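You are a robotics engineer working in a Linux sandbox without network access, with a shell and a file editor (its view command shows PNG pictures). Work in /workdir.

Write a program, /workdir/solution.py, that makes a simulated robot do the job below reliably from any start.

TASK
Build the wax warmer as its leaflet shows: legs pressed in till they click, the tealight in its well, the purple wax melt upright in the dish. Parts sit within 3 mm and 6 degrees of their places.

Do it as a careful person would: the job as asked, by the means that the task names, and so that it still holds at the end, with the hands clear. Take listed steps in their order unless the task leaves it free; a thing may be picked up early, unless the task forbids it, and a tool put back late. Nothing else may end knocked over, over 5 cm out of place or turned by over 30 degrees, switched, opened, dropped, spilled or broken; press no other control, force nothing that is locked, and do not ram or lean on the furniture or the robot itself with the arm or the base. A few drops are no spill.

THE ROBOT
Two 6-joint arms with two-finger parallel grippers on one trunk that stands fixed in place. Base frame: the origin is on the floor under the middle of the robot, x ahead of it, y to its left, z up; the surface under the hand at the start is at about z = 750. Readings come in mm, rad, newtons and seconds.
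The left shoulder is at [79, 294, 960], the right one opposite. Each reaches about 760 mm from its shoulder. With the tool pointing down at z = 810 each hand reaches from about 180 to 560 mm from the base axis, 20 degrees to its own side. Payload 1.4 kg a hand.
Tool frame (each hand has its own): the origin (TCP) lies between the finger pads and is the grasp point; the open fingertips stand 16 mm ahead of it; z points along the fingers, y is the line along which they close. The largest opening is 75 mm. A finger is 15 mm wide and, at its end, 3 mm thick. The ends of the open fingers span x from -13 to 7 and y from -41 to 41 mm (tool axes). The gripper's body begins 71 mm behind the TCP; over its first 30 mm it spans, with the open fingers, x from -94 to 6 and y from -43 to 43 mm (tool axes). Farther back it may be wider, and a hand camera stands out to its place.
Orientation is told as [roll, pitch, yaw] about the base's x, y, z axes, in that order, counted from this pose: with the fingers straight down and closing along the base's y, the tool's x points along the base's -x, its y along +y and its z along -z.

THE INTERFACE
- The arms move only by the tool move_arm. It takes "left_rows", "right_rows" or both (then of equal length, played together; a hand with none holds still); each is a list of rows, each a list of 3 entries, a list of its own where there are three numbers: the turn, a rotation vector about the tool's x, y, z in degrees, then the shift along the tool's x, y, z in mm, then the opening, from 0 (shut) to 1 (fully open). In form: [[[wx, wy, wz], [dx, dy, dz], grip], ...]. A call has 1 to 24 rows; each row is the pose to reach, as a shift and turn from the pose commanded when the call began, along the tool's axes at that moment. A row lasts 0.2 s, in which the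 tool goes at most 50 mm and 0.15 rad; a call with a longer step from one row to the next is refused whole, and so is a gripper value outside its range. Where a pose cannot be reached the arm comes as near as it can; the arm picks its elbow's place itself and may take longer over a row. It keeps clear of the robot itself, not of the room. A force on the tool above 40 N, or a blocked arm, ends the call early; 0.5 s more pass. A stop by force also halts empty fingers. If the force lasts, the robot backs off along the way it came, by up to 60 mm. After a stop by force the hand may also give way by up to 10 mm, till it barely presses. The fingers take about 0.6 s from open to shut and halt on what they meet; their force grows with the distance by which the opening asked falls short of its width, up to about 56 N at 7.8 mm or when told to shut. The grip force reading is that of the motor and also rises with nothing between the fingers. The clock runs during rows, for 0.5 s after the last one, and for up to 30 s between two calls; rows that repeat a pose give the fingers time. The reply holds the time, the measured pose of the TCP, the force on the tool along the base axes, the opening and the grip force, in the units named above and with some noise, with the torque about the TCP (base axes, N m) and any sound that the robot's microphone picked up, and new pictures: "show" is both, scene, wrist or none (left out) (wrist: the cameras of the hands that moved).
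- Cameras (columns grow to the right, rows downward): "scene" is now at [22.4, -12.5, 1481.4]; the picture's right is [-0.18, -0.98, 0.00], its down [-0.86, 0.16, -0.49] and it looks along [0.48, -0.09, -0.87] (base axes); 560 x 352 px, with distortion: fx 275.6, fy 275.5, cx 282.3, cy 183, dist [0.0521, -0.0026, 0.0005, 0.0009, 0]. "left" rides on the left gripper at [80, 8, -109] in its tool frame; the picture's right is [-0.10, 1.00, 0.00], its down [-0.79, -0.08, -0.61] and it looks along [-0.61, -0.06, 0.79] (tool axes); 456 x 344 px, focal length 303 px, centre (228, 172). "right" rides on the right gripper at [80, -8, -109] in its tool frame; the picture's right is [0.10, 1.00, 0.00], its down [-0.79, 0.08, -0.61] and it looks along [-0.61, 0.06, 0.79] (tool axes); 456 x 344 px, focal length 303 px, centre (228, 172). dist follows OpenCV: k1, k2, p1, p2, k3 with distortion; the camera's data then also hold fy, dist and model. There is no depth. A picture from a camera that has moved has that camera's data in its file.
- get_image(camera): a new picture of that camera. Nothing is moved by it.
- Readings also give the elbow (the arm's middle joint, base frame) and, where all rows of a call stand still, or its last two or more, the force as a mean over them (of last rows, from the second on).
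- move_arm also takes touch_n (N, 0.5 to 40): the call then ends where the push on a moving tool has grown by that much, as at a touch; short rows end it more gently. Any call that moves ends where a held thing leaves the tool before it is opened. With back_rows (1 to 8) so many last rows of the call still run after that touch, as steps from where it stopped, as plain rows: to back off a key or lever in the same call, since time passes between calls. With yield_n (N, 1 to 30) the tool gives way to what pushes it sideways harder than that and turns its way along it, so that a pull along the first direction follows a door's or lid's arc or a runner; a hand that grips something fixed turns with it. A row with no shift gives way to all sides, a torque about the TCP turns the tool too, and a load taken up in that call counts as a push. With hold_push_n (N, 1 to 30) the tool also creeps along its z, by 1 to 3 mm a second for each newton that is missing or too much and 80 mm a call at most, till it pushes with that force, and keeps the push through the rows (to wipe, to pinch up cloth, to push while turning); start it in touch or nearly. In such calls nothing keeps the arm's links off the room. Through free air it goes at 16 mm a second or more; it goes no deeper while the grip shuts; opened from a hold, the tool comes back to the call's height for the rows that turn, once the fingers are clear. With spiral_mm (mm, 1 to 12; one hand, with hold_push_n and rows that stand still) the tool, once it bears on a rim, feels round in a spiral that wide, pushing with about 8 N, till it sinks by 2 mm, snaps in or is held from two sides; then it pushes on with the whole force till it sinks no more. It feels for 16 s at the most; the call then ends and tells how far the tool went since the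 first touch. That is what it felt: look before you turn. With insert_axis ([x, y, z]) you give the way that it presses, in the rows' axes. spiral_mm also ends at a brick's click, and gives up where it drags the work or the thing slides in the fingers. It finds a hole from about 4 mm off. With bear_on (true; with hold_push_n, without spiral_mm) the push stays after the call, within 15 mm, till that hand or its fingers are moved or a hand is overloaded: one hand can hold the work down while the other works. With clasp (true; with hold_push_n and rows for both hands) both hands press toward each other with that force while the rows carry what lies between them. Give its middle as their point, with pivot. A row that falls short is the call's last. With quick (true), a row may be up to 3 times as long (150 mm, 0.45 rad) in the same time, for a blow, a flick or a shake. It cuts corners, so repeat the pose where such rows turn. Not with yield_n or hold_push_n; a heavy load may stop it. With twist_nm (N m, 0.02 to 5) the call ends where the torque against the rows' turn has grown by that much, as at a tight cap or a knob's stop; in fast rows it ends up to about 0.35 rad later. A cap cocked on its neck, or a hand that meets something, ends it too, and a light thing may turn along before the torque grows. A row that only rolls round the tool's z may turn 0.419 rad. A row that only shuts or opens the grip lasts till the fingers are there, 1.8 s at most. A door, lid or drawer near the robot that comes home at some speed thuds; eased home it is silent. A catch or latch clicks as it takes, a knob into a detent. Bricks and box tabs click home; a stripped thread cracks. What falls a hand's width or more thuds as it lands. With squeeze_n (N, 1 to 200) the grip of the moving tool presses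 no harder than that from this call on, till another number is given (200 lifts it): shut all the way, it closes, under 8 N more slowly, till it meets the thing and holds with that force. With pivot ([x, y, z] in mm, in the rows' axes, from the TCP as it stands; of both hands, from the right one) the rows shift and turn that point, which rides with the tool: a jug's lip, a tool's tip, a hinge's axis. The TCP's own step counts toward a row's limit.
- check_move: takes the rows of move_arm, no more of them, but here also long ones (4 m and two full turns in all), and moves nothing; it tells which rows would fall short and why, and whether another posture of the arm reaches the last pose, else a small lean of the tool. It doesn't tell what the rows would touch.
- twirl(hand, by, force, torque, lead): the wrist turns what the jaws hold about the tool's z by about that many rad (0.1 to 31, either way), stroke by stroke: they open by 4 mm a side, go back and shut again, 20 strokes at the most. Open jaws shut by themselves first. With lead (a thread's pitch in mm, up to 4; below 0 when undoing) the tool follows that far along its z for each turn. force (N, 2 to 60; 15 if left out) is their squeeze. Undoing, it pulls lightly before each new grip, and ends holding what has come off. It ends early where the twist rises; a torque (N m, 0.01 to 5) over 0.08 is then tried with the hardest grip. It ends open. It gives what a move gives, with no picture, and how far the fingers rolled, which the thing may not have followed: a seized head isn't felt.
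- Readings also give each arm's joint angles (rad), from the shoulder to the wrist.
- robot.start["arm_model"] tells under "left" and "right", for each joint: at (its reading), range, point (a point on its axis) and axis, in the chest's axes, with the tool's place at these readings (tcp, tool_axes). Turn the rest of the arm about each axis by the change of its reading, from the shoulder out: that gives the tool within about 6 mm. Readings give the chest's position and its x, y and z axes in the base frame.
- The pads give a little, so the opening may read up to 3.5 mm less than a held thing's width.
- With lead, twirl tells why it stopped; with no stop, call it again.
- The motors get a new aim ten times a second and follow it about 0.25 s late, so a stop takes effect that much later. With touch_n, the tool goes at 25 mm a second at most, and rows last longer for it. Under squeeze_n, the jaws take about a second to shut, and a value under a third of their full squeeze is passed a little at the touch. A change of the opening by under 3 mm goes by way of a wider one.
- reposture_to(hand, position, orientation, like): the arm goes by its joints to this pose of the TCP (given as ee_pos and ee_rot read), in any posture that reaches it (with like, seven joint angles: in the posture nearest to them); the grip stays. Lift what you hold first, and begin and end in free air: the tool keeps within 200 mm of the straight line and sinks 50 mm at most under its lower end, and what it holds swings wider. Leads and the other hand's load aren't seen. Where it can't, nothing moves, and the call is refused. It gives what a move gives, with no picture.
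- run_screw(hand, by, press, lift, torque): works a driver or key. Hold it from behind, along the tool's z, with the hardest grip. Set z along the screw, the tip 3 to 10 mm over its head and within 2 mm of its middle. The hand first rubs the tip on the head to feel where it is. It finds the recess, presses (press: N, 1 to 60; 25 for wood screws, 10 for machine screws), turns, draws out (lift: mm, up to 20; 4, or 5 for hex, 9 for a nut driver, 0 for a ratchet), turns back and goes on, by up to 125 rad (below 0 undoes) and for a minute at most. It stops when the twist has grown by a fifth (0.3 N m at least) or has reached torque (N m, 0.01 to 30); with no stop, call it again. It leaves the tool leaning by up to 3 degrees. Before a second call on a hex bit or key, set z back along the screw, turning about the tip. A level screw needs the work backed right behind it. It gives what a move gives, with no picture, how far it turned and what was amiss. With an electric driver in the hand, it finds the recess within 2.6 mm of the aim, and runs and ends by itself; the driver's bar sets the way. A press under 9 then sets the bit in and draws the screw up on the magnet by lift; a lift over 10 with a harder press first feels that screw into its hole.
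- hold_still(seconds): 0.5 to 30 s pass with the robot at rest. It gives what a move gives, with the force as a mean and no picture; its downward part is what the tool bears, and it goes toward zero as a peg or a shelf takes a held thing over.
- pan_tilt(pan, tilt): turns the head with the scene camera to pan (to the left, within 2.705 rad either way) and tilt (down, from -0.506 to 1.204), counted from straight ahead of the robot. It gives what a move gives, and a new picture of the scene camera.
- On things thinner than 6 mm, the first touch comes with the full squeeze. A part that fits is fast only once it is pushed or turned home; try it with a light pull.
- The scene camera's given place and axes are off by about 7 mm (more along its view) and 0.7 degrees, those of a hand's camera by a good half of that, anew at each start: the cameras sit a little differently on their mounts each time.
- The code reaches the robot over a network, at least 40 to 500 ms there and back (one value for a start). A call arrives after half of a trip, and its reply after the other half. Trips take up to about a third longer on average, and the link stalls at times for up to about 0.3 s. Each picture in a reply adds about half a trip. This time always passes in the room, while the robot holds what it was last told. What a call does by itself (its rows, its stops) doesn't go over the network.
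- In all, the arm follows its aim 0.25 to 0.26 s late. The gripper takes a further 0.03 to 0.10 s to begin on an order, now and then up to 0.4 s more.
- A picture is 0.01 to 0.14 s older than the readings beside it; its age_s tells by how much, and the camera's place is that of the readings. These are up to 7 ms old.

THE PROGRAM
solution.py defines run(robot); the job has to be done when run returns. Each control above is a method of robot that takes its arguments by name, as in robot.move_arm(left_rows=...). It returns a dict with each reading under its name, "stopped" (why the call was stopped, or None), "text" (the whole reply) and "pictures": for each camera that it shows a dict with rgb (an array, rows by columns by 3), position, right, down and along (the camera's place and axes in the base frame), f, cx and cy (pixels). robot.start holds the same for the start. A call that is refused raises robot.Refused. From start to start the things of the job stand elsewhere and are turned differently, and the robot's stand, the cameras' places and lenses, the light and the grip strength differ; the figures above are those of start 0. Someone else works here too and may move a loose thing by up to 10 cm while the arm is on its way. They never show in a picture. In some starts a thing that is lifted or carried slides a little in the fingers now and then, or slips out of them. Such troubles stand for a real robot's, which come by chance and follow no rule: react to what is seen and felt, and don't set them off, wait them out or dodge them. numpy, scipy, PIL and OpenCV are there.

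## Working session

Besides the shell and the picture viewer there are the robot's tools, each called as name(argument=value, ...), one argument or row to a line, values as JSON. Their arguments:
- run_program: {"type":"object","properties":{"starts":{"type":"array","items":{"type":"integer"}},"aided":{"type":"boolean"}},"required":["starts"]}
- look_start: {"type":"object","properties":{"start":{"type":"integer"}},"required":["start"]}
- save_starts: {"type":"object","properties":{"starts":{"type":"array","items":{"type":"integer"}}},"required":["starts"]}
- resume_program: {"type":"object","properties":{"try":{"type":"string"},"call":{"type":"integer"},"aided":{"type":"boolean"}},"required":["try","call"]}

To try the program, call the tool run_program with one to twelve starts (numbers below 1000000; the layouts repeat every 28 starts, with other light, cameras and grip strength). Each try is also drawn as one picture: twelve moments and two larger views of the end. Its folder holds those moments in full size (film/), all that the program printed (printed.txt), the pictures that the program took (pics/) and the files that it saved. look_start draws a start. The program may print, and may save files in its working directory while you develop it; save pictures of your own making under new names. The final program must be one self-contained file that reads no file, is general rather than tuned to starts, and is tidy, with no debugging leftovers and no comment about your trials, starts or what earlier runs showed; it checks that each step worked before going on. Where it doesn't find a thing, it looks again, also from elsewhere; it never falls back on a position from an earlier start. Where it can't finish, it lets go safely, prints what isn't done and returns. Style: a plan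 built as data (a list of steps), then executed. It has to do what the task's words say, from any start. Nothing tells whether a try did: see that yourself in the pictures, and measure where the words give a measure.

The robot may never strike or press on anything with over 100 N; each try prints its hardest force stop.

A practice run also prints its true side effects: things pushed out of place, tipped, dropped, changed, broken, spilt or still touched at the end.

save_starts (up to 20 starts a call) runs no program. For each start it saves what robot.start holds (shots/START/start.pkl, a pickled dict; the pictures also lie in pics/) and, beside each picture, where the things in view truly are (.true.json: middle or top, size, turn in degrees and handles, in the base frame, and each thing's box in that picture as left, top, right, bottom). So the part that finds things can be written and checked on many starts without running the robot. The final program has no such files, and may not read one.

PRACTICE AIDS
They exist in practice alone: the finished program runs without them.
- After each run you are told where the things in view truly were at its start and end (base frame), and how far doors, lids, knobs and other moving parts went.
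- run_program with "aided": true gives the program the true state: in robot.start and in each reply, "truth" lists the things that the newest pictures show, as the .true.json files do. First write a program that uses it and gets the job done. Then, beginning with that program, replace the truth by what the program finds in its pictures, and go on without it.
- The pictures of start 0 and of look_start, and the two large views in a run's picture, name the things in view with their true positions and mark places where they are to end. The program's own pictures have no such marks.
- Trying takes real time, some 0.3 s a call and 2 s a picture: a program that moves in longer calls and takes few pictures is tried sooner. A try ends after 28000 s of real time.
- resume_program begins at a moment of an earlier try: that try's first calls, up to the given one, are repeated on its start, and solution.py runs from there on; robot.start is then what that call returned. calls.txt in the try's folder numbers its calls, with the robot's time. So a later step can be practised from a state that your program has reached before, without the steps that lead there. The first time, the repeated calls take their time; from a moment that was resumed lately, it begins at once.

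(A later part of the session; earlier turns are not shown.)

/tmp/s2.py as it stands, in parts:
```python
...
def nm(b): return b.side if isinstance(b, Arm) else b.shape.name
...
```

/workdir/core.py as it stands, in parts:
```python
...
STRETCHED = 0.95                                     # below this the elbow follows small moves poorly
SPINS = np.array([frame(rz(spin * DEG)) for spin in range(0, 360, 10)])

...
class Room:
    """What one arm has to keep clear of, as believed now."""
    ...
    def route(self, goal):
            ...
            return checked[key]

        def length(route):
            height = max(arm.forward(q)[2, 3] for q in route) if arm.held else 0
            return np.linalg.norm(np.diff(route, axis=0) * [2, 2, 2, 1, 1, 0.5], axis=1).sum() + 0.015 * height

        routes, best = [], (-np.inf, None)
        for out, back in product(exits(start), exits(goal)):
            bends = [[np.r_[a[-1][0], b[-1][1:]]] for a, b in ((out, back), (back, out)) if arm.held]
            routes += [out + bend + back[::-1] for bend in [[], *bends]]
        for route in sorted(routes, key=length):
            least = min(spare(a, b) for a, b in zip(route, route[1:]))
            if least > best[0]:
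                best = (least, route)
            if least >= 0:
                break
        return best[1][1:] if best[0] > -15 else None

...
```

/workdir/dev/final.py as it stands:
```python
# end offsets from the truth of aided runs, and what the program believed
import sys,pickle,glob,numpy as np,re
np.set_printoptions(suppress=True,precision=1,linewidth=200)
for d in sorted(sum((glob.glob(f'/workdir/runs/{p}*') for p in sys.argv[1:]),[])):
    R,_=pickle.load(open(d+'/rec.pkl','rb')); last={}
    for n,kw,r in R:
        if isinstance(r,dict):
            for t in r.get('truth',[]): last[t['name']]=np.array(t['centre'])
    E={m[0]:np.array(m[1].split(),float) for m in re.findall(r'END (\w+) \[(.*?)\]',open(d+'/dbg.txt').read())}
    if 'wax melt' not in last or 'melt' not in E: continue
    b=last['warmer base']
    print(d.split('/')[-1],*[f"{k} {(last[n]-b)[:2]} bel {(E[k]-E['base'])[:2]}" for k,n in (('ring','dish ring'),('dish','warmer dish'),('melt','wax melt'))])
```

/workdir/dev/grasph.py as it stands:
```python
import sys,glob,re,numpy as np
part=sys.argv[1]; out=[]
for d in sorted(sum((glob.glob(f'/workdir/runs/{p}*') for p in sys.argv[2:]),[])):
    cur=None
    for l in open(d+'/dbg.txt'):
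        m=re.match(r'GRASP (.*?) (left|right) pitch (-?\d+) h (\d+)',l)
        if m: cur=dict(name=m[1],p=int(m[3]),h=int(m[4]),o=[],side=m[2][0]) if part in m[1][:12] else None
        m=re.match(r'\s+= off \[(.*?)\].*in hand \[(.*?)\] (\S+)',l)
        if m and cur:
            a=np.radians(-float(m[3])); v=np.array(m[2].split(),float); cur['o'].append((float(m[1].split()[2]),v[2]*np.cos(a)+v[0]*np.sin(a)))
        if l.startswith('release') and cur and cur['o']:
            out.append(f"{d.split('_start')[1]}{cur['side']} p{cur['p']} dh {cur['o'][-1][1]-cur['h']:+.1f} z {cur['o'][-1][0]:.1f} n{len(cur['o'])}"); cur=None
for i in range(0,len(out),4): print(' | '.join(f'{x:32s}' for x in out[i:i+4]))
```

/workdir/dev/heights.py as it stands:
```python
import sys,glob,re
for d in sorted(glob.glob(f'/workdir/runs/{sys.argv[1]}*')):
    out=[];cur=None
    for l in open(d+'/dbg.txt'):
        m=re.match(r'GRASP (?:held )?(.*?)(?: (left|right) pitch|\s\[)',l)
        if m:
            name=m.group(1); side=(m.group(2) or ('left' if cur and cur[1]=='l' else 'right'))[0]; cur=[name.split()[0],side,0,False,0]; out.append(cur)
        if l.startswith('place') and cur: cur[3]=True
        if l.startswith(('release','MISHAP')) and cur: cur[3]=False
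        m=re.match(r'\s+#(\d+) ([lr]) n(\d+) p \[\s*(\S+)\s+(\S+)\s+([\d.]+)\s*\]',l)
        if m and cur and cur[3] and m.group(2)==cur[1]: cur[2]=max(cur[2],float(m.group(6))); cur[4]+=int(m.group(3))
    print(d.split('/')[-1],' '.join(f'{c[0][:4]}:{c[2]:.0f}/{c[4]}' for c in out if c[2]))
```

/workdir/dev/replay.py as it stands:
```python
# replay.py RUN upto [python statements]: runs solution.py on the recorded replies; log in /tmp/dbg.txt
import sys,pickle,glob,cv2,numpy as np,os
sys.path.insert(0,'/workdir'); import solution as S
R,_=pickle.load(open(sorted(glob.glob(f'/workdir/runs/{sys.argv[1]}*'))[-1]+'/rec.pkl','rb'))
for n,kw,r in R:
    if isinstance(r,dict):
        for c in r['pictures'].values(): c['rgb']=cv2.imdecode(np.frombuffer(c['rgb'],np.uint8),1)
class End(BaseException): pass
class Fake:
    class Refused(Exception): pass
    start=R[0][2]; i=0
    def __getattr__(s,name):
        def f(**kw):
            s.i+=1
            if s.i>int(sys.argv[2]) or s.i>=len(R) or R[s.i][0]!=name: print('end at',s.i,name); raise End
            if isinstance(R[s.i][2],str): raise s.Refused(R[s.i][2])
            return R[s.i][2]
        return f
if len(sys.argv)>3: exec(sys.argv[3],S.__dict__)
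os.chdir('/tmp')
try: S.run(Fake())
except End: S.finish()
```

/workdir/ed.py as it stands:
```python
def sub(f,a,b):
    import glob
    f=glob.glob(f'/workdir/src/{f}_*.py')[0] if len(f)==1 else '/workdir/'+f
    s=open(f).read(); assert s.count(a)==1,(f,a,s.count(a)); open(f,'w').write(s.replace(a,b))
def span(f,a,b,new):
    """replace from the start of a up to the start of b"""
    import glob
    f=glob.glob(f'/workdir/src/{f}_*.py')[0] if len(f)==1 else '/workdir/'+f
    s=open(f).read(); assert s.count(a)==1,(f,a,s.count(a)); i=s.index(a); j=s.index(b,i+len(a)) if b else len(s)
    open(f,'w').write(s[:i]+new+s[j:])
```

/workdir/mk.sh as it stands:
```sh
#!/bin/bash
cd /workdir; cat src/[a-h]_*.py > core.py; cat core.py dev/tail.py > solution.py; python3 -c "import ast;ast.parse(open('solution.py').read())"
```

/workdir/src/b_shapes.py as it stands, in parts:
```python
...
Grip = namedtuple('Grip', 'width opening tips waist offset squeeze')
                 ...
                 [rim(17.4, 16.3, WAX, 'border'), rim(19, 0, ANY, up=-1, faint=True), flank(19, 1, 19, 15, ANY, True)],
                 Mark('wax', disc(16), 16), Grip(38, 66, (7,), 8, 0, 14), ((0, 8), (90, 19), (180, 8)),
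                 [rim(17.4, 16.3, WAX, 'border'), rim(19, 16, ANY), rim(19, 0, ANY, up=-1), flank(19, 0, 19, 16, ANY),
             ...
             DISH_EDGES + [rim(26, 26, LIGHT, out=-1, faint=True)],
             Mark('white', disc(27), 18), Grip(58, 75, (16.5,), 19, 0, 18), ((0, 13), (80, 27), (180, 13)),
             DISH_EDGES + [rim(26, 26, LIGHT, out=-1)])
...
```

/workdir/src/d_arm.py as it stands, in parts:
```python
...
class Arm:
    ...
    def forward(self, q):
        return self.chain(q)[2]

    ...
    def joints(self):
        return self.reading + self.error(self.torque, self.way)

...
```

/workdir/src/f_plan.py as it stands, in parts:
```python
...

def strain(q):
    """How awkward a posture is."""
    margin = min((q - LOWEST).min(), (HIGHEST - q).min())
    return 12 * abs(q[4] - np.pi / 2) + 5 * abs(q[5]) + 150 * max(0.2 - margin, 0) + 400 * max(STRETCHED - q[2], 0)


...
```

```bash
cd /workdir && python3 - <<'E'
from ed import *
sub('f', """            bends = [[np.r_[a[-1][0], b[-1][1:]]] for a, b in ((out, back), (back, out)) if arm.held]
""", """            bends = [[out[-1] + (back[-1] - out[-1]) * np.r_[swing, [rest] * 5]] for swing, rest in BENDS if arm.held]
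""")
sub('f', "SPINS = np.array(", "BENDS = ((0, 1), (1, 0), (1, 0.2), (1, 0.4))         # a bent way's corner: shares of the swing and of the other joints\nSPINS = np.array(")
E
./mk.sh; cat > /tmp/hook3.txt <<'E'
_route=Room.route
def _r(self,goal):
    global BENDS
    arm=self.arm
    if arm.held:
        out=[]
        for BENDS in (((0,1),(1,0)),((0,1),(1,0),(1,0.25)),((0,1),(1,0),(1,0.2),(1,0.4)),((0,1),(1,0),(1.2,0.3)),((0,1),(1,0),(0.8,0.2)),[(a,b) for a in (0,0.5,0.8,1,1.2,1.5) for b in (0,0.15,0.3,0.5,1)]):
            r=_route(self,goal); out.append(r and round(max(arm.forward(q)[2,3] for q in r)-max(arm.forward(q)[2,3] for q in (goal,arm.joints()))))
            if not out[0] or out[0]<40: break
        if len(out)>1: print(nm(arm.held),out,end='; ')
    BENDS=((0,1),(1,0))
    return _route(self,goal)
Room.route=_r
E
(for s in 168 174; do python3 dev/replay.py 042_start$s 700 "$(cat /tmp/hook3.txt)" | cut -c1-200; done > /tmp/o1.txt &  for s in 175 185; do python3 dev/replay.py 042_start$s 700 "$(cat /tmp/hook3.txt)" | cut -c1-200; done > /tmp/o2.txt; wait); cat /tmp/o1.txt /tmp/o2.txt
```

```text
dish [137, 110, 110, 0, 137, 0]; 
tealight [142, 142, 142, 110, 142, 82]; the left arm was out of reach; trying again
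dish [110, 110, 110, 110, 110, 50]; 
dish [140, 140, 140, 0, 140, 0]; 
tealight [83, 95, 94, 50, 94, 0]; the melt is not where it was; trying again
```

```bash
cd /workdir && cat > /tmp/hook3.txt <<'E'
_route=Room.route
def _r(self,goal):
    global BENDS
    arm=self.arm
    H=lambda r: r and round(max(arm.forward(q)[2,3] for q in r)-max(arm.forward(q)[2,3] for q in (goal,arm.joints())))
    BENDS=((0,1),(1,0)); r0=_route(self,goal)
    if arm.held and r0 and H(r0)>40:
        print(nm(arm.held),H(r0))
        for a in (0.8,1,1.2,1.5,1.8):
            out=[]
            for b in (0,0.2,0.35,0.5,0.75,1):
                BENDS=((a,b),); out.append(H(_route(self,goal)))
            print('  ',a,out)
    return r0
Room.route=_r
E
(for s in 168 174; do python3 dev/replay.py 042_start$s 700 "$(cat /tmp/hook3.txt)" | cut -c1-200; done > /tmp/o1.txt &  for s in 175 185; do python3 dev/replay.py 042_start$s 700 "$(cat /tmp/hook3.txt)" | cut -c1-200; done > /tmp/o2.txt; wait); cat /tmp/o1.txt /tmp/o2.txt
```

```text
dish 137
   0.8 [137, 137, 137, 137, 137, 137]
   1 [137, 110, 110, 120, 137, 137]
   1.2 [0, 0, 0, 38, 137, 137]
   1.5 [0, 0, 0, 38, 66, 137]
   1.8 [6, 0, 0, 0, 27, 137]
tealight 142
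   0.8 [223, 223, 223, 223, 223, 223]
   1 [142, 223, 223, 223, 223, 223]
   1.2 [110, 110, 110, 110, 110, 223]
   1.5 [223, 223, 223, 82, 82, 142]
   1.8 [223, 223, 223, 223, 223, 223]
the left arm was out of reach; trying again
dish 110
   0.8 [141, 141, 141, 141, 141, 141]
   1 [110, 110, 110, 110, 110, 141]
   1.2 [110, 110, 110, 110, 69, 141]
   1.5 [110, 50, 50, 50, 52, 110]
   1.8 [50, 50, 50, 50, 50, 50]
dish 140
   0.8 [140, 140, 140, 140, 140, 140]
   1 [140, 140, 140, 140, 140, 140]
   1.2 [50, 50, 0, 0, 140, 140]
   1.5 [0, 0, 0, 0, 0, 140]
   1.8 [140, 0, 0, 0, 0, 140]
tealight 83
   0.8 [83, 94, 110, 110, 110, 110]
   1 [83, 94, 110, 110, 110, 110]
   1.2 [50, 50, 50, 93, 50, 83]
   1.5 [50, 34, 36, 0, 2, 50]
   1.8 [23, 34, 36, 0, 2, 0]
the melt is not where it was; trying again
```

```bash
cd /workdir && python3 - <<'E'
from ed import *
sub('f', """            bends = [[out[-1] + (back[-1] - out[-1]) * np.r_[swing, [rest] * 5]] for swing, rest in BENDS if arm.held]
            routes += [out + bend + back[::-1] for bend in [[], *bends]]
""", """            corners = [[q] for q in bends(out[-1], back[-1]) if arm.held]
            routes += [out + corner + back[::-1] for corner in [[], *corners]]
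""")
sub('f', "BENDS = ((0, 1), (1, 0), (1, 0.2), (1, 0.4))         # a bent way's corner: shares of the swing and of the other joints\n", "")
sub('f', "def strain(q):", '''def bends(start, goal):
    """Postures for a detour, where the shoulder's swing lags behind the other joints or runs ahead of them."""
    shares = [np.r_[swing, [rest] * 5] for swing, rest in ((0, 1), (1, 0), (1.25, 0.25), (1.5, 0.5))]
    return [q for q in start + (goal - start) * shares if abs(q[0]) < 1.25]


def strain(q):''')
sub('f', "corners = [[q] for q in bends(out[-1], back[-1]) if arm.held]\n            routes += [out + corner + back[::-1] for corner in [[], *corners]]", "detours = [[q] for q in bends(out[-1], back[-1]) if arm.held]\n            routes += [out + detour + back[::-1] for detour in [[], *detours]]")
sub('b', "Grip(38, 66, (7,), 8, 0, 14)", "Grip(38, 66, (8.5,), 8, 0, 14)")
sub('b', "Grip(58, 75, (16.5,), 19, 0, 18)", "Grip(58, 75, (17,), 19, 0, 18)")
E
./mk.sh; cp -r src src_v7; grep -n "def route" -A42 src/f_plan.py | tail -16
```

```text
115-        for route in sorted(routes, key=length):
116-            least = min(spare(a, b) for a, b in zip(route, route[1:]))
117-            if least > best[0]:
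118-                best = (least, route)
119-            if least >= 0:
120-                break
121-        return best[1][1:] if best[0] > -15 else None
122-
123-    def pose_cost(self, part, hand, width, slack):
124-        """What speaks against a pose of the hand at a part. The tips may lack `slack` of room."""
125-        q = self.arm.inverse(hand, 0.07)
126-        if q is None or q[2] < STRETCHED - 0.3 or self.arm.inverse(raised(hand, 35), 0.04) is None:
127-            return np.inf
128-        gap, tip_gap = self.grip_gaps(q, width, part)
129-        if gap < 6 or tip_gap < -slack:
130-            return np.inf
```

run_program(
  starts=[196,197,199,201,202,203,204,206,208,209,210,211],
  aided=true,
)

```text
start 196: the program ran to its end; ended at 918 s after 455 calls; force stops 0; side effects: none; picture: runs/043_start196/film.png
truly, at the start (base frame, mm): warmer base middle [543.0, 8.0, 761.0], turned -145.0 degrees; beeswax tealight middle [374.0, -13.0, 758.0], turned 112.0 degrees; dish ring middle [370.0, 161.0, 768.0], turned -54.0 degrees; warmer dish middle [356.0, -364.0, 763.0], turned -20.0 degrees; wax melt middle [328.0, -123.0, 762.0], turned -17.0 degrees; warmer leg middle [520.0, 250.0, 810.0], turned 82.0 degrees; warmer leg middle [514.0, 201.0, 810.0], turned 82.0 degrees; warmer leg middle [507.0, 151.0, 810.0], turned 82.0 degrees; ring rest middle [370.0, 161.0, 757.0], turned -74.0 degrees; leg block middle [514.0, 201.0, 761.0], turned -98.0 degrees; wax warmer leaflet middle [523.0, -305.0, 883.0], turned -90.0 degrees; pin block middle [230.0, 570.0, 767.0], turned -90.0 degrees
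truly, at the end (base frame, mm): warmer base middle [544.0, 8.0, 761.0], turned -145.0 degrees; beeswax tealight middle [544.0, 9.0, 775.0], turned 114.0 degrees; dish ring middle [544.0, 9.0, 851.0], turned -25.0 degrees; warmer dish middle [544.0, 8.0, 854.0], turned 21.0 degrees; wax melt middle [542.0, 8.0, 858.0], turned 8.0 degrees; warmer leg middle [503.0, 4.0, 810.0], turned 55.0 degrees; warmer leg middle [561.0, 46.0, 810.0], turned -6.0 degrees; wick pin middle [229.0, 571.0, 807.0], turned 90.0 degrees; pin block middle [230.0, 570.0, 767.0], turned -90.0 degrees; mould tube middle [262.0, -777.0, 809.0], turned 90.0 degrees; mould tube middle [318.0, -777.0, 809.0], turned 90.0 degrees; ball mould leaflet middle [439.0, 710.0, 883.0], turned -90.0 degrees; mould tube middle [262.0, -833.0, 809.0], turned 90.0 degrees; mould tube middle [318.0, -833.0, 809.0], turned 90.0 degrees; tube block middle [290.0, -805.0, 761.0], turned -90.0 degrees; thumb nut middle [170.0, -830.0, 758.0], turned 90.0 degrees

start 197: the program ran to its end; ended at 885 s after 449 calls; force stops 0; side effects: none; picture: runs/043_start197/film.png
truly, at the start (base frame, mm): warmer base middle [519.0, -101.0, 761.0], turned 72.0 degrees; beeswax tealight middle [343.0, -426.0, 758.0], turned -101.0 degrees; dish ring middle [365.0, 86.0, 768.0], turned -39.0 degrees; warmer dish middle [325.0, -329.0, 763.0], turned -123.0 degrees; wax melt middle [343.0, -211.0, 762.0], turned 40.0 degrees; warmer leg middle [487.0, 112.0, 810.0], turned 115.0 degrees; warmer leg middle [508.0, 66.0, 810.0], turned 115.0 degrees; warmer leg middle [530.0, 21.0, 810.0], turned 115.0 degrees; ring rest middle [365.0, 86.0, 757.0], turned -59.0 degrees; leg block middle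 [508.0, 66.0, 761.0], turned -65.0 degrees; wax warmer leaflet middle [535.0, -400.0, 883.0], turned -90.0 degrees; wick pin middle [229.0, 471.0, 807.0], turned 90.0 degrees
truly, at the end (base frame, mm): warmer base middle [519.0, -101.0, 761.0], turned 72.0 degrees; beeswax tealight middle [518.0, -102.0, 775.0], turned -60.0 degrees; dish ring middle [519.0, -101.0, 851.0], turned -49.0 degrees; warmer dish middle [518.0, -101.0, 854.0], turned -75.0 degrees; wax melt middle [518.0, -101.0, 858.0], turned -2.0 degrees; warmer leg middle [549.0, -73.0, 810.0], turned 103.0 degrees; warmer leg middle [527.0, -141.0, 810.0], turned 94.0 degrees; warmer leg middle [480.0, -88.0, 810.0], turned 101.0 degrees; wick pin middle [229.0, 471.0, 807.0], turned 90.0 degrees; pin block middle [230.0, 470.0, 767.0], turned -90.0 degrees; ball mould leaflet middle [439.0, 610.0, 883.0], turned -90.0 degrees; wax warmer leaflet middle [535.0, -400.0, 883.0], turned -90.0 degrees; mould tube middle [262.0, -877.0, 809.0], turned 90.0 degrees; mould tube middle [318.0, -877.0, 809.0], turned 90.0 degrees
the right arm was stopped in row 13 (right hand): the held thing left the tool; the commanded pose is now the measured one; trying again

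start 199: the program ran to its end; ended at 743 s after 432 calls; force stops 0; side effects: none; picture: runs/043_start199/film.png
truly, at the start (base frame, mm): warmer base middle [489.0, -113.0, 761.0], turned 71.0 degrees; beeswax tealight middle [363.0, -160.0, 758.0], turned -133.0 degrees; dish ring middle [434.0, 39.0, 768.0], turned -91.0 degrees; warmer dish middle [456.0, -360.0, 763.0], turned -45.0 degrees; wax melt middle [392.0, -284.0, 762.0], turned -105.0 degrees; warmer leg middle [665.0, 17.0, 810.0], turned 70.0 degrees; warmer leg middle [648.0, -30.0, 810.0], turned 70.0 degrees; warmer leg middle [631.0, -77.0, 810.0], turned 70.0 degrees; wick pin middle [329.0, 471.0, 807.0], turned 90.0 degrees; pin block middle [330.0, 470.0, 767.0], turned -90.0 degrees; ball mould leaflet middle [539.0, 610.0, 883.0], turned -90.0 degrees; ring rest middle [434.0, 39.0, 757.0], turned -111.0 degrees; wax warmer leaflet middle [644.0, -410.0, 883.0], turned -90.0 degrees; leg block middle [648.0, -30.0, 761.0], turned -110.0 degrees
truly, at the end (base frame, mm): warmer base middle [489.0, -113.0, 761.0], turned 71.0 degrees; beeswax tealight middle [489.0, -114.0, 775.0], turned -141.0 degrees; dish ring middle [489.0, -114.0, 851.0], turned -169.0 degrees; warmer dish middle [489.0, -114.0, 854.0], turned -14.0 degrees; wax melt middle [488.0, -114.0, 858.0], turned -85.0 degrees; warmer leg middle [450.0, -100.0, 810.0], turned 51.0 degrees; warmer leg middle [496.0, -153.0, 810.0], turned 40.0 degrees; warmer leg middle [520.0, -86.0, 810.0], turned 61.0 degrees; wick pin middle [329.0, 471.0, 807.0], turned 90.0 degrees; pin block middle [330.0, 470.0, 767.0], turned -90.0 degrees; ball mould leaflet middle [539.0, 610.0, 883.0], turned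 -90.0 degrees

start 201: the program ran to its end; ended at 717 s after 420 calls; force stops 0; side effects: none; picture: runs/043_start201/film.png
truly, at the start (base frame, mm): warmer base middle [477.0, -95.0, 761.0], turned -113.0 degrees; beeswax tealight middle [361.0, -135.0, 758.0], turned 104.0 degrees; dish ring middle [368.0, 95.0, 768.0], turned -79.0 degrees; warmer dish middle [366.0, -313.0, 763.0], turned 11.0 degrees; wax melt middle [554.0, 58.0, 762.0], turned 133.0 degrees; warmer leg middle [479.0, 154.0, 810.0], turned 87.0 degrees; warmer leg middle [476.0, 104.0, 810.0], turned 87.0 degrees; warmer leg middle [474.0, 54.0, 810.0], turned 87.0 degrees; ring rest middle [368.0, 95.0, 757.0], turned -99.0 degrees; leg block middle [476.0, 104.0, 761.0], turned -93.0 degrees; wick pin middle [229.0, 471.0, 807.0], turned 90.0 degrees; pin block middle [230.0, 470.0, 767.0], turned -90.0 degrees; wax warmer leaflet middle [525.0, -405.0, 883.0], turned -91.0 degrees; clamp ring middle [100.0, 485.0, 767.0], turned 90.0 degrees
truly, at the end (base frame, mm): warmer base middle [477.0, -95.0, 761.0], turned -113.0 degrees; beeswax tealight middle [477.0, -96.0, 775.0], turned 103.0 degrees; dish ring middle [477.0, -95.0, 851.0], turned -113.0 degrees; warmer dish middle [477.0, -95.0, 854.0], turned 39.0 degrees; wax melt middle [477.0, -95.0, 858.0], turned 120.0 degrees; warmer leg middle [444.0, -120.0, 810.0], turned 56.0 degrees; warmer leg middle [472.0, -54.0, 810.0], turned 57.0 degrees; wick pin middle [229.0, 471.0, 807.0], turned 90.0 degrees; pin block middle [230.0, 470.0, 767.0], turned -90.0 degrees; ball mould leaflet middle [438.0, 610.0, 883.0], turned -90.0 degrees; wax warmer leaflet middle [525.0, -405.0, 883.0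], turned -91.0 degrees; mould tube middle [262.0, -877.0, 809.0], turned 90.0 degrees; mould tube middle [318.0, -877.0, 809.0], turned 90.0 degrees

start 202: the program ran to its end; ended at 869 s after 477 calls; force stops 0; side effects: none; picture: runs/043_start202/film.png
truly, at the start (base frame, mm): warmer base middle [432.0, -12.0, 761.0], turned 175.0 degrees; beeswax tealight middle [220.0, -301.0, 758.0], turned 103.0 degrees; dish ring middle [228.0, 161.0, 768.0], turned -59.0 degrees; warmer dish middle [224.0, -166.0, 763.0], turned -11.0 degrees; wax melt middle [365.0, 88.0, 762.0], turned 103.0 degrees; warmer leg middle [391.0, 255.0, 810.0], turned 88.0 degrees; warmer leg middle [390.0, 205.0, 810.0], turned 88.0 degrees; warmer leg middle [388.0, 155.0, 810.0], turned 88.0 degrees; leg block middle [390.0, 205.0, 761.0], turned -92.0 degrees; ring rest middle [228.0, 161.0, 757.0], turned -79.0 degrees; wax warmer leaflet middle [441.0, -306.0, 883.0], turned -88.0 degrees
truly, at the end (base frame, mm): warmer base middle [432.0, -12.0, 761.0], turned 175.0 degrees; beeswax tealight middle [433.0, -13.0, 775.0], turned -62.0 degrees; dish ring middle [434.0, -12.0, 851.0], turned 55.0 degrees; warmer dish middle [434.0, -12.0, 854.0], turned 104.0 degrees; wax melt middle [433.0, -13.0, 858.0], turned 106.0 degrees; warmer leg middle [399.0, 11.0, 810.0], turned 53.0 degrees; warmer leg middle [429.0, -53.0, 810.0], turned -5.0 degrees; warmer leg middle [470.0, 5.0, 810.0], turned 25.0 degrees; pin block middle [130.0, 570.0, 767.0], turned -90.0 degrees; ball mould leaflet middle [338.0, 710.0, 883.0], turned -90.0 degrees; clamp ring middle [0.0, 585.0, 767.0], turned 90.0 degrees; mould tube middle [218.0, -777.0, 809.0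], turned 90.0 degrees; mould tube middle [162.0, -777.0, 809.0], turned 90.0 degrees; wax warmer leaflet middle [441.0, -306.0, 883.0], turned -88.0 degrees; mould tube middle [218.0, -833.0, 809.0], turned 90.0 degrees; mould tube middle [162.0, -833.0, 809.0], turned 90.0 degrees

start 203: the program ran to its end; ended at 989 s after 559 calls; force stops 0; side effects: none; picture: runs/043_start203/film.png
truly, at the start (base frame, mm): warmer base middle [526.0, -19.0, 761.0], turned -93.0 degrees; beeswax tealight middle [312.0, -48.0, 758.0], turned 132.0 degrees; dish ring middle [353.0, 177.0, 768.0], turned -47.0 degrees; warmer dish middle [297.0, -334.0, 763.0], turned 100.0 degrees; wax melt middle [406.0, -74.0, 762.0], turned 52.0 degrees; warmer leg middle [510.0, 201.0, 810.0], turned 107.0 degrees; warmer leg middle [525.0, 153.0, 810.0], turned 107.0 degrees; warmer leg middle [539.0, 105.0, 810.0], turned 107.0 degrees; ring rest middle [353.0, 177.0, 757.0], turned -67.0 degrees; leg block middle [525.0, 153.0, 761.0], turned -73.0 degrees; wax warmer leaflet middle [539.0, -331.0, 883.0], turned -87.0 degrees; pin block middle [230.0, 520.0, 767.0], turned -90.0 degrees
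truly, at the end (base frame, mm): warmer base middle [526.0, -19.0, 761.0], turned -93.0 degrees; beeswax tealight middle [526.0, -18.0, 775.0], turned 157.0 degrees; dish ring middle [527.0, -19.0, 851.0], turned -93.0 degrees; warmer dish middle [526.0, -19.0, 854.0], turned 147.0 degrees; wax melt middle [527.0, -20.0, 858.0], turned 67.0 degrees; warmer leg middle [504.0, -53.0, 810.0], turned 69.0 degrees; warmer leg middle [508.0, 18.0, 810.0], turned 96.0 degrees; pin block middle [230.0, 520.0, 767.0], turned -90.0 degrees; ball mould leaflet middle [439.0, 660.0, 883.0], turned -90.0 degrees; mould tube middle [262.0, -827.0, 809.0], turned 90.0 degrees; mould tube middle [318.0, -827.0, 809.0], turned 90.0 degrees; wax warmer leaflet middle [539.0, -331.0, 883.0], turned -87.0 degrees; mould tube middle [262.0, -883.0, 809.0], turned 90.0 degrees; tube block middle [290.0, -855.0, 761.0], turned -90.0 degrees
the right arm was stopped in row 19 (right hand): the held thing left the tool; the commanded pose is now the measured one; trying again
the dish is not where it was; trying again

start 204: the program ran to its end; ended at 1116 s after 548 calls; force stops 0; side effects: none; picture: runs/043_start204/film.png
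truly, at the start (base frame, mm): warmer base middle [467.0, -116.0, 761.0], turned -14.0 degrees; beeswax tealight middle [317.0, -83.0, 758.0], turned -161.0 degrees; dish ring middle [371.0, 72.0, 768.0], turned -50.0 degrees; warmer dish middle [359.0, -317.0, 763.0], turned 43.0 degrees; wax melt middle [579.0, 13.0, 762.0], turned 113.0 degrees; warmer leg middle [505.0, 165.0, 810.0], turned 92.0 degrees; warmer leg middle [507.0, 115.0, 810.0], turned 92.0 degrees; warmer leg middle [508.0, 65.0, 810.0], turned 92.0 degrees; wick pin middle [229.0, 471.0, 807.0], turned 90.0 degrees; pin block middle [230.0, 470.0, 767.0], turned -90.0 degrees; ball mould leaflet middle [438.0, 610.0, 883.0], turned -90.0 degrees; ring rest middle [371.0, 72.0, 757.0], turned -70.0 degrees; leg block middle [507.0, 115.0, 761.0], turned -88.0 degrees; wax warmer leaflet middle [544.0, -410.0, 883.0], turned -90.0 degrees
truly, at the end (base frame, mm): warmer base middle [467.0, -115.0, 761.0], turned -14.0 degrees; beeswax tealight middle [467.0, -115.0, 775.0], turned 176.0 degrees; dish ring middle [467.0, -116.0, 851.0], turned -134.0 degrees; warmer dish middle [466.0, -115.0, 854.0], turned 34.0 degrees; wax melt middle [465.0, -116.0, 858.0], turned 98.0 degrees; warmer leg middle [427.0, -127.0, 810.0], turned 55.0 degrees; warmer leg middle [476.0, -76.0, 810.0], turned 126.0 degrees; wick pin middle [229.0, 471.0, 807.0], turned 90.0 degrees; pin block middle [230.0, 470.0, 767.0], turned -90.0 degrees; ball mould leaflet middle [438.0, 610.0, 883.0], turned -90.0 degrees; wax warmer leaflet middle [544.0, -410.0, 883.0], turned -90.0 degrees; mould tube middle [262.0, -877.0, 809.0], turned 90.0 degrees; mould tube middle [318.0, -877.0, 809.0], turned 90.0 degrees
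the dish is not where it was; trying again
the dish is not where it was; trying again
the dish is not where it was; trying again

start 206: the program ran to its end; ended at 751 s after 437 calls; force stops 0; side effects: none; picture: runs/043_start206/film.png
truly, at the start (base frame, mm): warmer base middle [449.0, -93.0, 761.0], turned -67.0 degrees; beeswax tealight middle [329.0, -162.0, 758.0], turned -167.0 degrees; dish ring middle [331.0, 67.0, 768.0], turned -98.0 degrees; warmer dish middle [303.0, -416.0, 763.0], turned 125.0 degrees; wax melt middle [336.0, -296.0, 762.0], turned -115.0 degrees; warmer leg middle [581.0, 65.0, 810.0], turned 92.0 degrees; warmer leg middle [583.0, 15.0, 810.0], turned 92.0 degrees; warmer leg middle [585.0, -35.0, 810.0], turned 92.0 degrees; wick pin middle [229.0, 471.0, 807.0], turned 90.0 degrees; pin block middle [230.0, 470.0, 767.0], turned -90.0 degrees; wax warmer leaflet middle [473.0, -400.0, 883.0], turned -90.0 degrees; ball mould leaflet middle [439.0, 610.0, 883.0], turned -90.0 degrees; upper mould half middle [70.0, 600.0, 774.0], turned 90.0 degrees; ring rest middle [331.0, 67.0, 757.0], turned -118.0 degrees; leg block middle [583.0, 15.0, 761.0], turned -88.0 degrees; lower mould half middle [90.0, 720.0, 770.0], turned 90.0 degrees
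truly, at the end (base frame, mm): warmer base middle [449.0, -92.0, 761.0], turned -67.0 degrees; beeswax tealight middle [449.0, -93.0, 775.0], turned -164.0 degrees; dish ring middle [450.0, -92.0, 851.0], turned -67.0 degrees; warmer dish middle [449.0, -93.0, 854.0], turned -171.0 degrees; wax melt middle [449.0, -94.0, 858.0], turned -93.0 degrees; warmer leg middle [444.0, -133.0, 810.0], turned 35.0 degrees; warmer leg middle [487.0, -76.0, 810.0], turned 64.0 degrees; warmer leg middle [417.0, -67.0, 810.0], turned 123.0 degrees; wick pin middle [229.0, 471.0, 807.0], turned 90.0 degrees; pin block middle [230.0, 470.0, 767.0], turned -90.0 degrees; ball mould leaflet middle [439.0, 610.0, 883.0], turned -90.0 degrees; wax warmer leaflet middle [473.0, -400.0, 883.0], turned -90.0 degrees; mould tube middle [262.0, -877.0, 809.0], turned 90.0 degrees; mould tube middle [318.0, -877.0, 809.0], turned 90.0 degrees

start 208: the program ran to its end; ended at 952 s after 472 calls; force stops 0; side effects: none; picture: runs/043_start208/film.png
truly, at the start (base frame, mm): warmer base middle [528.0, -138.0, 761.0], turned 2.0 degrees; beeswax tealight middle [471.0, -378.0, 758.0], turned 144.0 degrees; dish ring middle [511.0, 92.0, 768.0], turned -97.0 degrees; warmer dish middle [464.0, -286.0, 763.0], turned 39.0 degrees; wax melt middle [393.0, -409.0, 762.0], turned -122.0 degrees; warmer leg middle [689.0, 28.0, 810.0], turned 71.0 degrees; warmer leg middle [673.0, -19.0, 810.0], turned 71.0 degrees; warmer leg middle [656.0, -66.0, 810.0], turned 71.0 degrees; wick pin middle [329.0, 421.0, 807.0], turned 90.0 degrees; pin block middle [330.0, 420.0, 767.0], turned -90.0 degrees; clamp ring middle [200.0, 435.0, 767.0], turned 90.0 degrees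; ball mould leaflet middle [539.0, 560.0, 883.0], turned -90.0 degrees; ring rest middle [511.0, 92.0, 757.0], turned -117.0 degrees
truly, at the end (base frame, mm): warmer base middle [528.0, -138.0, 761.0], turned 2.0 degrees; beeswax tealight middle [528.0, -139.0, 775.0], turned 178.0 degrees; dish ring middle [529.0, -138.0, 851.0], turned -118.0 degrees; warmer dish middle [528.0, -138.0, 854.0], turned 95.0 degrees; wax melt middle [528.0, -138.0, 858.0], turned -78.0 degrees; warmer leg middle [494.0, -160.0, 810.0], turned 41.0 degrees; warmer leg middle [527.0, -97.0, 810.0], turned 73.0 degrees; warmer leg middle [565.0, -157.0, 810.0], turned 54.0 degrees; wick pin middle [329.0, 421.0, 807.0], turned 90.0 degrees; clamp ring middle [200.0, 435.0, 767.0], turned 90.0 degrees; pin block middle [330.0, 420.0, 767.0], turned -90.0 degrees; ball mould leaflet middle [539.0, 560.0, 883.0], turned -90.0 degrees
the dish is not where it was; trying again
the dish is not where it was; trying again

start 209: the program ran to its end; ended at 905 s after 463 calls; force stops 0; side effects: none; picture: runs/043_start209/film.png
truly, at the start (base frame, mm): warmer base middle [484.0, -36.0, 761.0], turned 152.0 degrees; beeswax tealight middle [323.0, -177.0, 758.0], turned -27.0 degrees; dish ring middle [274.0, 146.0, 768.0], turned -83.0 degrees; warmer dish middle [233.0, -32.0, 763.0], turned 150.0 degrees; wax melt middle [377.0, 30.0, 762.0], turned 5.0 degrees; warmer leg middle [433.0, 198.0, 810.0], turned 92.0 degrees; warmer leg middle [435.0, 148.0, 810.0], turned 92.0 degrees; warmer leg middle [437.0, 98.0, 810.0], turned 92.0 degrees; ring rest middle [274.0, 146.0, 757.0], turned -103.0 degrees; leg block middle [435.0, 148.0, 761.0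], turned -88.0 degrees; wax warmer leaflet middle [494.0, -360.0, 883.0], turned -90.0 degrees
truly, at the end (base frame, mm): warmer base middle [484.0, -36.0, 761.0], turned 152.0 degrees; beeswax tealight middle [484.0, -35.0, 775.0], turned -4.0 degrees; dish ring middle [485.0, -36.0, 851.0], turned -88.0 degrees; warmer dish middle [484.0, -36.0, 854.0], turned 34.0 degrees; wax melt middle [484.0, -36.0, 858.0], turned 6.0 degrees; warmer leg middle [463.0, -1.0, 810.0], turned 72.0 degrees; warmer leg middle [465.0, -72.0, 810.0], turned 33.0 degrees; warmer leg middle [525.0, -34.0, 810.0], turned 54.0 degrees; wick pin middle [179.0, 521.0, 807.0], turned 90.0 degrees; pin block middle [180.0, 520.0, 767.0], turned -90.0 degrees; ball mould leaflet middle [389.0, 660.0, 883.0], turned -90.0 degrees; clamp ring middle [50.0, 535.0, 767.0], turned 90.0 degrees; upper mould half middle [20.0, 650.0, 774.0], turned 90.0 degrees; mould tube middle [212.0, -827.0, 809.0], turned 90.0 degrees; mould tube middle [268.0, -827.0, 809.0], turned 90.0 degrees; wax warmer leaflet middle [494.0, -360.0, 883.0], turned -90.0 degrees
the right arm was out of reach; trying again

start 210: the program ran to its end; ended at 760 s after 452 calls; force stops 0; side effects: none; picture: runs/043_start210/film.png
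truly, at the start (base frame, mm): warmer base middle [437.0, 69.0, 761.0], turned 176.0 degrees; beeswax tealight middle [447.0, -64.0, 758.0], turned -88.0 degrees; dish ring middle [404.0, 251.0, 768.0], turned -40.0 degrees; warmer dish middle [389.0, -144.0, 763.0], turned -166.0 degrees; wax melt middle [396.0, -264.0, 762.0], turned -27.0 degrees; warmer leg middle [602.0, 182.0, 810.0], turned 104.0 degrees; warmer leg middle [615.0, 133.0, 810.0], turned 104.0 degrees; warmer leg middle [627.0, 85.0, 810.0], turned 104.0 degrees; ring rest middle [404.0, 251.0, 757.0], turned -60.0 degrees; wax warmer leaflet middle [596.0, -255.0, 883.0], turned -91.0 degrees; leg block middle [615.0, 133.0, 761.0], turned -76.0 degrees
truly, at the end (base frame, mm): warmer base middle [437.0, 69.0, 761.0], turned 176.0 degrees; beeswax tealight middle [438.0, 68.0, 775.0], turned -72.0 degrees; dish ring middle [438.0, 69.0, 851.0], turned -65.0 degrees; warmer dish middle [437.0, 69.0, 854.0], turned -149.0 degrees; wax melt middle [437.0, 69.0, 858.0], turned 9.0 degrees; warmer leg middle [475.0, 87.0, 810.0], turned 95.0 degrees; warmer leg middle [435.0, 28.0, 810.0], turned 115.0 degrees; warmer leg middle [404.0, 92.0, 810.0], turned 96.0 degrees; wick pin middle [279.0, 621.0, 807.0], turned 90.0 degrees; clamp ring middle [150.0, 635.0, 767.0], turned 90.0 degrees; pin block middle [280.0, 620.0, 767.0], turned -90.0 degrees; mould tube middle [312.0, -727.0, 809.0], turned 90.0 degrees; mould tube middle [368.0, -727.0, 809.0], turned 90.0 degrees; mould tube middle [312.0, -783.0, 809.0], turned 90.0 degrees; thumb nut middle [220.0, -780.0, 758.0], turned 90.0 degrees; mould tube middle [368.0, -783.0, 809.0], turned 90.0 degrees

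start 211: the program ran to its end; ended at 926 s after 517 calls; force stops 0; side effects: none; picture: runs/043_start211/film.png
truly, at the start (base frame, mm): warmer base middle [353.0, -87.0, 761.0], turned -58.0 degrees; beeswax tealight middle [291.0, -241.0, 758.0], turned 13.0 degrees; dish ring middle [421.0, 199.0, 768.0], turned -91.0 degrees; warmer dish middle [376.0, -218.0, 763.0], turned -87.0 degrees; wax melt middle [310.0, -342.0, 762.0], turned -56.0 degrees; warmer leg middle [583.0, 191.0, 810.0], turned 85.0 degrees; warmer leg middle [578.0, 141.0, 810.0], turned 85.0 degrees; warmer leg middle [574.0, 92.0, 810.0], turned 85.0 degrees; wick pin middle [229.0, 521.0, 807.0], turned 90.0 degrees; pin block middle [230.0, 520.0, 767.0], turned -90.0 degrees; clamp ring middle [100.0, 535.0, 767.0], turned 90.0 degrees; ball mould leaflet middle [439.0, 660.0, 883.0], turned -90.0 degrees; wax warmer leaflet middle [544.0, -360.0, 883.0], turned -90.0 degrees; upper mould half middle [70.0, 650.0, 774.0], turned 90.0 degrees; ring rest middle [421.0, 199.0, 757.0], turned -111.0 degrees; lower mould half middle [90.0, 770.0, 770.0], turned 90.0 degrees
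truly, at the end (base frame, mm): warmer base middle [353.0, -87.0, 761.0], turned -58.0 degrees; beeswax tealight middle [353.0, -87.0, 775.0], turned -4.0 degrees; dish ring middle [353.0, -87.0, 851.0], turned -178.0 degrees; warmer dish middle [353.0, -87.0, 854.0], turned -66.0 degrees; wax melt middle [352.0, -87.0, 858.0], turned -120.0 degrees; warmer leg middle [317.0, -68.0, 810.0], turned 41.0 degrees; warmer leg middle [354.0, -128.0, 810.0], turned 21.0 degrees; warmer leg middle [388.0, -66.0, 810.0], turned 22.0 degrees; wick pin middle [229.0, 521.0, 807.0], turned 90.0 degrees; pin block middle [230.0, 520.0, 767.0], turned -90.0 degrees; ball mould leaflet middle [439.0, 660.0, 883.0], turned -90.0 degrees; mould tube middle [262.0, -827.0, 809.0], turned 90.0 degrees; mould tube middle [318.0, -827.0, 809.0], turned 90.0 degrees; mould tube middle [262.0, -883.0, 809.0], turned 90.0 degrees
the right arm was stopped in row 24 (right hand): the held thing left the tool; the commanded pose is now the measured one; trying again
```

```bash
cd /workdir && ls && ls -d */ | head -50 && wc -l src/*.py && diff -r src src_v7 && echo same
```

```text
core.py
dbg.sh
dev
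ed.py
inj.sh
mk.sh
mont.py
pics
runs
shots
show.py
solution.py
src
src_v1
src_v2
src_v3
src_v4
src_v5
src_v6
src_v7
start0
v
dev/
pics/
runs/
shots/
src/
src_v1/
src_v2/
src_v3/
src_v4/
src_v5/
src_v6/
src_v7/
start0/
v/
  103 src/a_geometry.py
  212 src/b_shapes.py
   93 src/c_belief.py
  286 src/d_arm.py
  289 src/e_vision.py
  165 src/f_plan.py
  267 src/g_scene.py
  513 src/h_job.py
 1928 total
same
```

```bash
cd /workdir && cat dbg.sh && python3 dev/final.py 043; python3 dev/heights.py 043 | tail -30; python3 dev/grasph.py tealight 043
```

```text
#!/bin/bash
# dbg.sh run [from-pattern] : compact log
f=$(ls -d /workdir/runs/$1* | tail -1)/dbg.txt
grep -v "^  File\|^    [a-z~^_]*[ =(]\|^    *[~^]\|\['taken'\]" $f | sed -n "/${2:-.}/,\$p" | sed 's/  */ /g' | cut -c1-${3:-170}
043_start196 ring [0. 1.] bel [1.  0.1] dish [0. 0.] bel [ 0.9 -0.9] melt [-2.  0.] bel [ 0.  -0.9]
043_start197 ring [0. 0.] bel [0.3 0. ] dish [-1.  0.] bel [0.  0.2] melt [-1.  0.] bel [-1.  -1.1]
043_start199 ring [ 0. -1.] bel [ 1.2 -0.8] dish [ 0. -1.] bel [ 0.9 -0.5] melt [-1. -1.] bel [-0.2 -0.5]
043_start201 ring [0. 0.] bel [ 0.7 -0.1] dish [0. 0.] bel [ 0.2 -0.6] melt [0. 0.] bel [ 0.2 -0.1]
043_start202 ring [2. 0.] bel [1.5 0.7] dish [2. 0.] bel [1.5 0.4] melt [ 1. -1.] bel [ 1.6 -0.6]
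043_start203 ring [1. 0.] bel [ 0.7 -0.1] dish [0. 0.] bel [0.5 0.1] melt [ 1. -1.] bel [ 0.8 -1. ]
043_start204 ring [ 0. -1.] bel [ 0.9 -0.1] dish [-1.  0.] bel [-0.3 -0.1] melt [-2. -1.] bel [-1.5 -1. ]
043_start206 ring [1. 0.] bel [1.3 0. ] dish [ 0. -1.] bel [ 0.7 -0.3] melt [ 0. -2.] bel [ 0.3 -0.8]
043_start208 ring [1. 0.] bel [0.7 0.1] dish [0. 0.] bel [ 1.1 -0.1] melt [0. 0.] bel [0.8 0. ]
043_start209 ring [1. 0.] bel [ 0.7 -0.7] dish [0. 0.] bel [ 0.2 -0.8] melt [0. 0.] bel [ 0.  -0.3]
043_start210 ring [1. 0.] bel [0.6 0.6] dish [0. 0.] bel [-0.1  0.9] melt [0. 0.] bel [-0.7  0.3]
043_start211 ring [0. 0.] bel [ 1.  -0.2] dish [0. 0.] bel [ 0.4 -0.2] melt [-1.  0.] bel [-0.3 -0.2]
043_start196 teal:834/93 firs:883/114 seco:872/98 thir:867/50 ring:913/88 dish:917/80 melt:935/137
043_start197 teal:860/59 firs:864/73 seco:864/58 thir:872/55 ring:920/47 dish:920/57 melt:920/21 melt:942/83
043_start199 teal:839/67 firs:872/57 seco:872/67 thir:885/72 ring:914/106 dish:921/60 melt:942/73
043_start201 teal:833/77 firs:887/103 seco:868/59 thir:876/54 ring:912/59 dish:919/49 melt:943/46
043_start202 teal:940/131 firs:872/84 seco:884/121 thir:871/145 ring:911/90 dish:958/113 melt:939/104
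043_start203 teal:840/87 firs:890/124 seco:874/46 thir:874/155 ring:944/78 dish:898/29 dish:949/52 melt:941/132
043_start204 teal:834/67 firs:887/73 seco:873/82 thir:891/127 ring:920/86 dish:923/88 melt:949/184
043_start206 teal:831/84 firs:906/112 seco:902/121 thir:869/41 ring:916/66 dish:934/58 melt:934/77
043_start208 teal:832/94 firs:865/54 seco:878/39 thir:901/90 ring:910/51 dish:917/97 melt:937/95
043_start209 teal:874/107 firs:866/81 seco:866/61 thir:874/78 ring:921/50 dish:916/90 melt:943/113
043_start210 teal:831/51 firs:883/62 seco:867/84 thir:866/57 ring:915/48 dish:919/115 melt:935/100
043_start211 teal:831/55 firs:886/86 seco:886/110 thir:870/54 ring:914/91 dish:916/43 melt:829/29 melt:840/62 melt:936/86
196l p30 dh -2.2 z 0.2 n7        | 197r p25 dh -2.3 z 0.0 n5        | 199r p25 dh -1.1 z 0.1 n7        | 201r p25 dh -1.9 z 0.2 n7       
202r p-10 dh -0.6 z -0.5 n6      | 203l p25 dh +2.1 z 0.3 n7        | 204r p25 dh -3.9 z 1.8 n7        | 206r p25 dh -1.5 z 0.2 n7       
208r p25 dh -1.0 z 0.2 n7        | 209l p25 dh -2.2 z 0.1 n7        | 210r p25 dh +1.4 z 0.4 n6        | 211r p25 dh -0.2 z 0.3 n6       
```

```bash
cd /workdir && ./dbg.sh 043_start204 "." 200 | grep -n "GRASP\|MISHAP\|WEIGH\|not where" ; cat runs/043_start204*/printed.txt; echo ------; ./dbg.sh 043_start208 "." 200 | grep -n "GRASP\|MISHAP\|WEIGH\|not where"; cat runs/043_start208*/printed.txt; echo -----; cat runs/043_start209*/printed.txt
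```

```text
31:GRASP tealight in its well right pitch 25 h 26 head 40 q [0.7 0.4 2.3 0. 1.6 0. ] to [ 463.8 -110.8 767. ] cpu 19
96:GRASP first leg pressed in right pitch 35 h 77 head 42 q [ 0.7 0.9 1.2 0.5 1.5 -0. ] to [ 493.9 -138. 760.9] cpu 34
142:GRASP second leg pressed in left pitch 25 h 61 head -78 q [ 0.3 0.8 1.4 0.8 1.2 -1. ] to [472.8 -70.6 760.9] cpu 46
200:GRASP third leg pressed in left pitch 25 h 61 head -17 q [ 0.3 0.6 1.7 0.4 1.6 -0. ] to [ 423.4 -120.5 760.9] cpu 63
265:GRASP ring on the legs right pitch 25 h 18 head 61 q [ 1. 0.8 1.6 0.3 1.5 -0.1] to [ 462.5 -108.1 846.9] cpu 89
325:GRASP dish in the ring right pitch 25 h 34 head 0 q [-0. 0.2 2.5 -0. 1.6 -0. ] to [ 463. -107.8 840.9] cpu 107
332:MISHAP the dish is not where it was
347: WEIGH dish merit 4.4 middle [ 405.4 -326.1 782.4] tilt 34 dir 2 on None cpu 126
353:GRASP dish in the ring right pitch 55 h 31 head -1 q [-0.1 0.4 2.2 0.2 1.6 -0.1] to [ 462.8 -107.6 841.1] cpu 130
358:MISHAP the dish is not where it was
373: WEIGH dish merit 4.3 middle [ 409.7 -304.9 777.8] tilt 43 dir 1 on None cpu 146
379:GRASP dish in the ring right pitch 65 h 29 head 1 q [-0. 0.4 2.2 0.2 1.5 -0. ] to [ 462.8 -107.7 841.2] cpu 149
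384:MISHAP the dish is not where it was
399: WEIGH dish merit 0.0 middle [ 409.8 -304.9 777.9] tilt 43 dir 1 on None cpu 164
410: WEIGH dish merit 7.9 middle [ 359.3 -231. 763.3] tilt 0 dir -117 on None cpu 174
416:GRASP dish in the ring right pitch 25 h 34 head 20 q [ 0.2 0.2 2.5 0. 1.5 -0.1] to [ 462.9 -107.8 841.1] cpu 177
486:GRASP melt in the dish left pitch 35 h 32 head -30 q [ 0.5 1. 1.2 0.3 1.6 -0. ] to [ 462.2 -107.6 846. ] cpu 193
the dish is not where it was; trying again
the dish is not where it was; trying again
the dish is not where it was; trying again
------
31:GRASP tealight in its well right pitch 25 h 26 head -10 q [-0.2 0.6 1.9 0.2 1.6 0. ] to [ 528.9 -129.7 766.8] cpu 16
98:GRASP first leg pressed in right pitch 45 h 60 head 22 q [0.4 1.1 1. 0.3 1.6 0. ] to [ 564.4 -143.7 760.9] cpu 26
148:GRASP second leg pressed in right pitch 55 h 74 head 22 q [0.5 1.1 1. 0.1 1.6 0.1] to [524.7 -84.9 760.9] cpu 35
198:GRASP third leg pressed in left pitch 55 h 74 head -18 q [0.4 1.1 1. 0.1 1.6 0. ] to [ 492.9 -148.8 761. ] cpu 45
258:GRASP ring on the legs right pitch 35 h 18 head 45 q [0.8 1.1 1. 0.4 1.6 0. ] to [ 527.7 -124.8 846.8] cpu 62
313:GRASP dish in the ring right pitch 25 h 34 head 0 q [0.1 0.5 2. 0.2 1.6 0.1] to [ 528. -124.6 840.8] cpu 78
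320:MISHAP the dish is not where it was
335: WEIGH dish merit 4.0 middle [ 473. -275.2 787.1] tilt 36 dir 2 on None cpu 97
340:GRASP dish in the ring right pitch 40 h 33 head 3 q [0.1 0.8 1.4 0.9 1.6 0. ] to [ 528.1 -124.7 841.3] cpu 100
345:MISHAP the dish is not where it was
360: WEIGH dish merit 7.2 middle [ 399.3 -336.6 763.5] tilt 0 dir -179 on None cpu 115
366:GRASP dish in the ring right pitch 25 h 34 head -20 q [-0.1 0.3 2.3 0.1 1.7 0.2] to [ 528.4 -124.9 841.3] cpu 120
432:GRASP melt in the dish right pitch 25 h 32 head -20 q [-0.3 0.4 2.3 0.1 1.6 0.1] to [ 528.6 -125.1 846.3] cpu 140
the dish is not where it was; trying again
the dish is not where it was; trying again
-----
the right arm was out of reach; trying again
```

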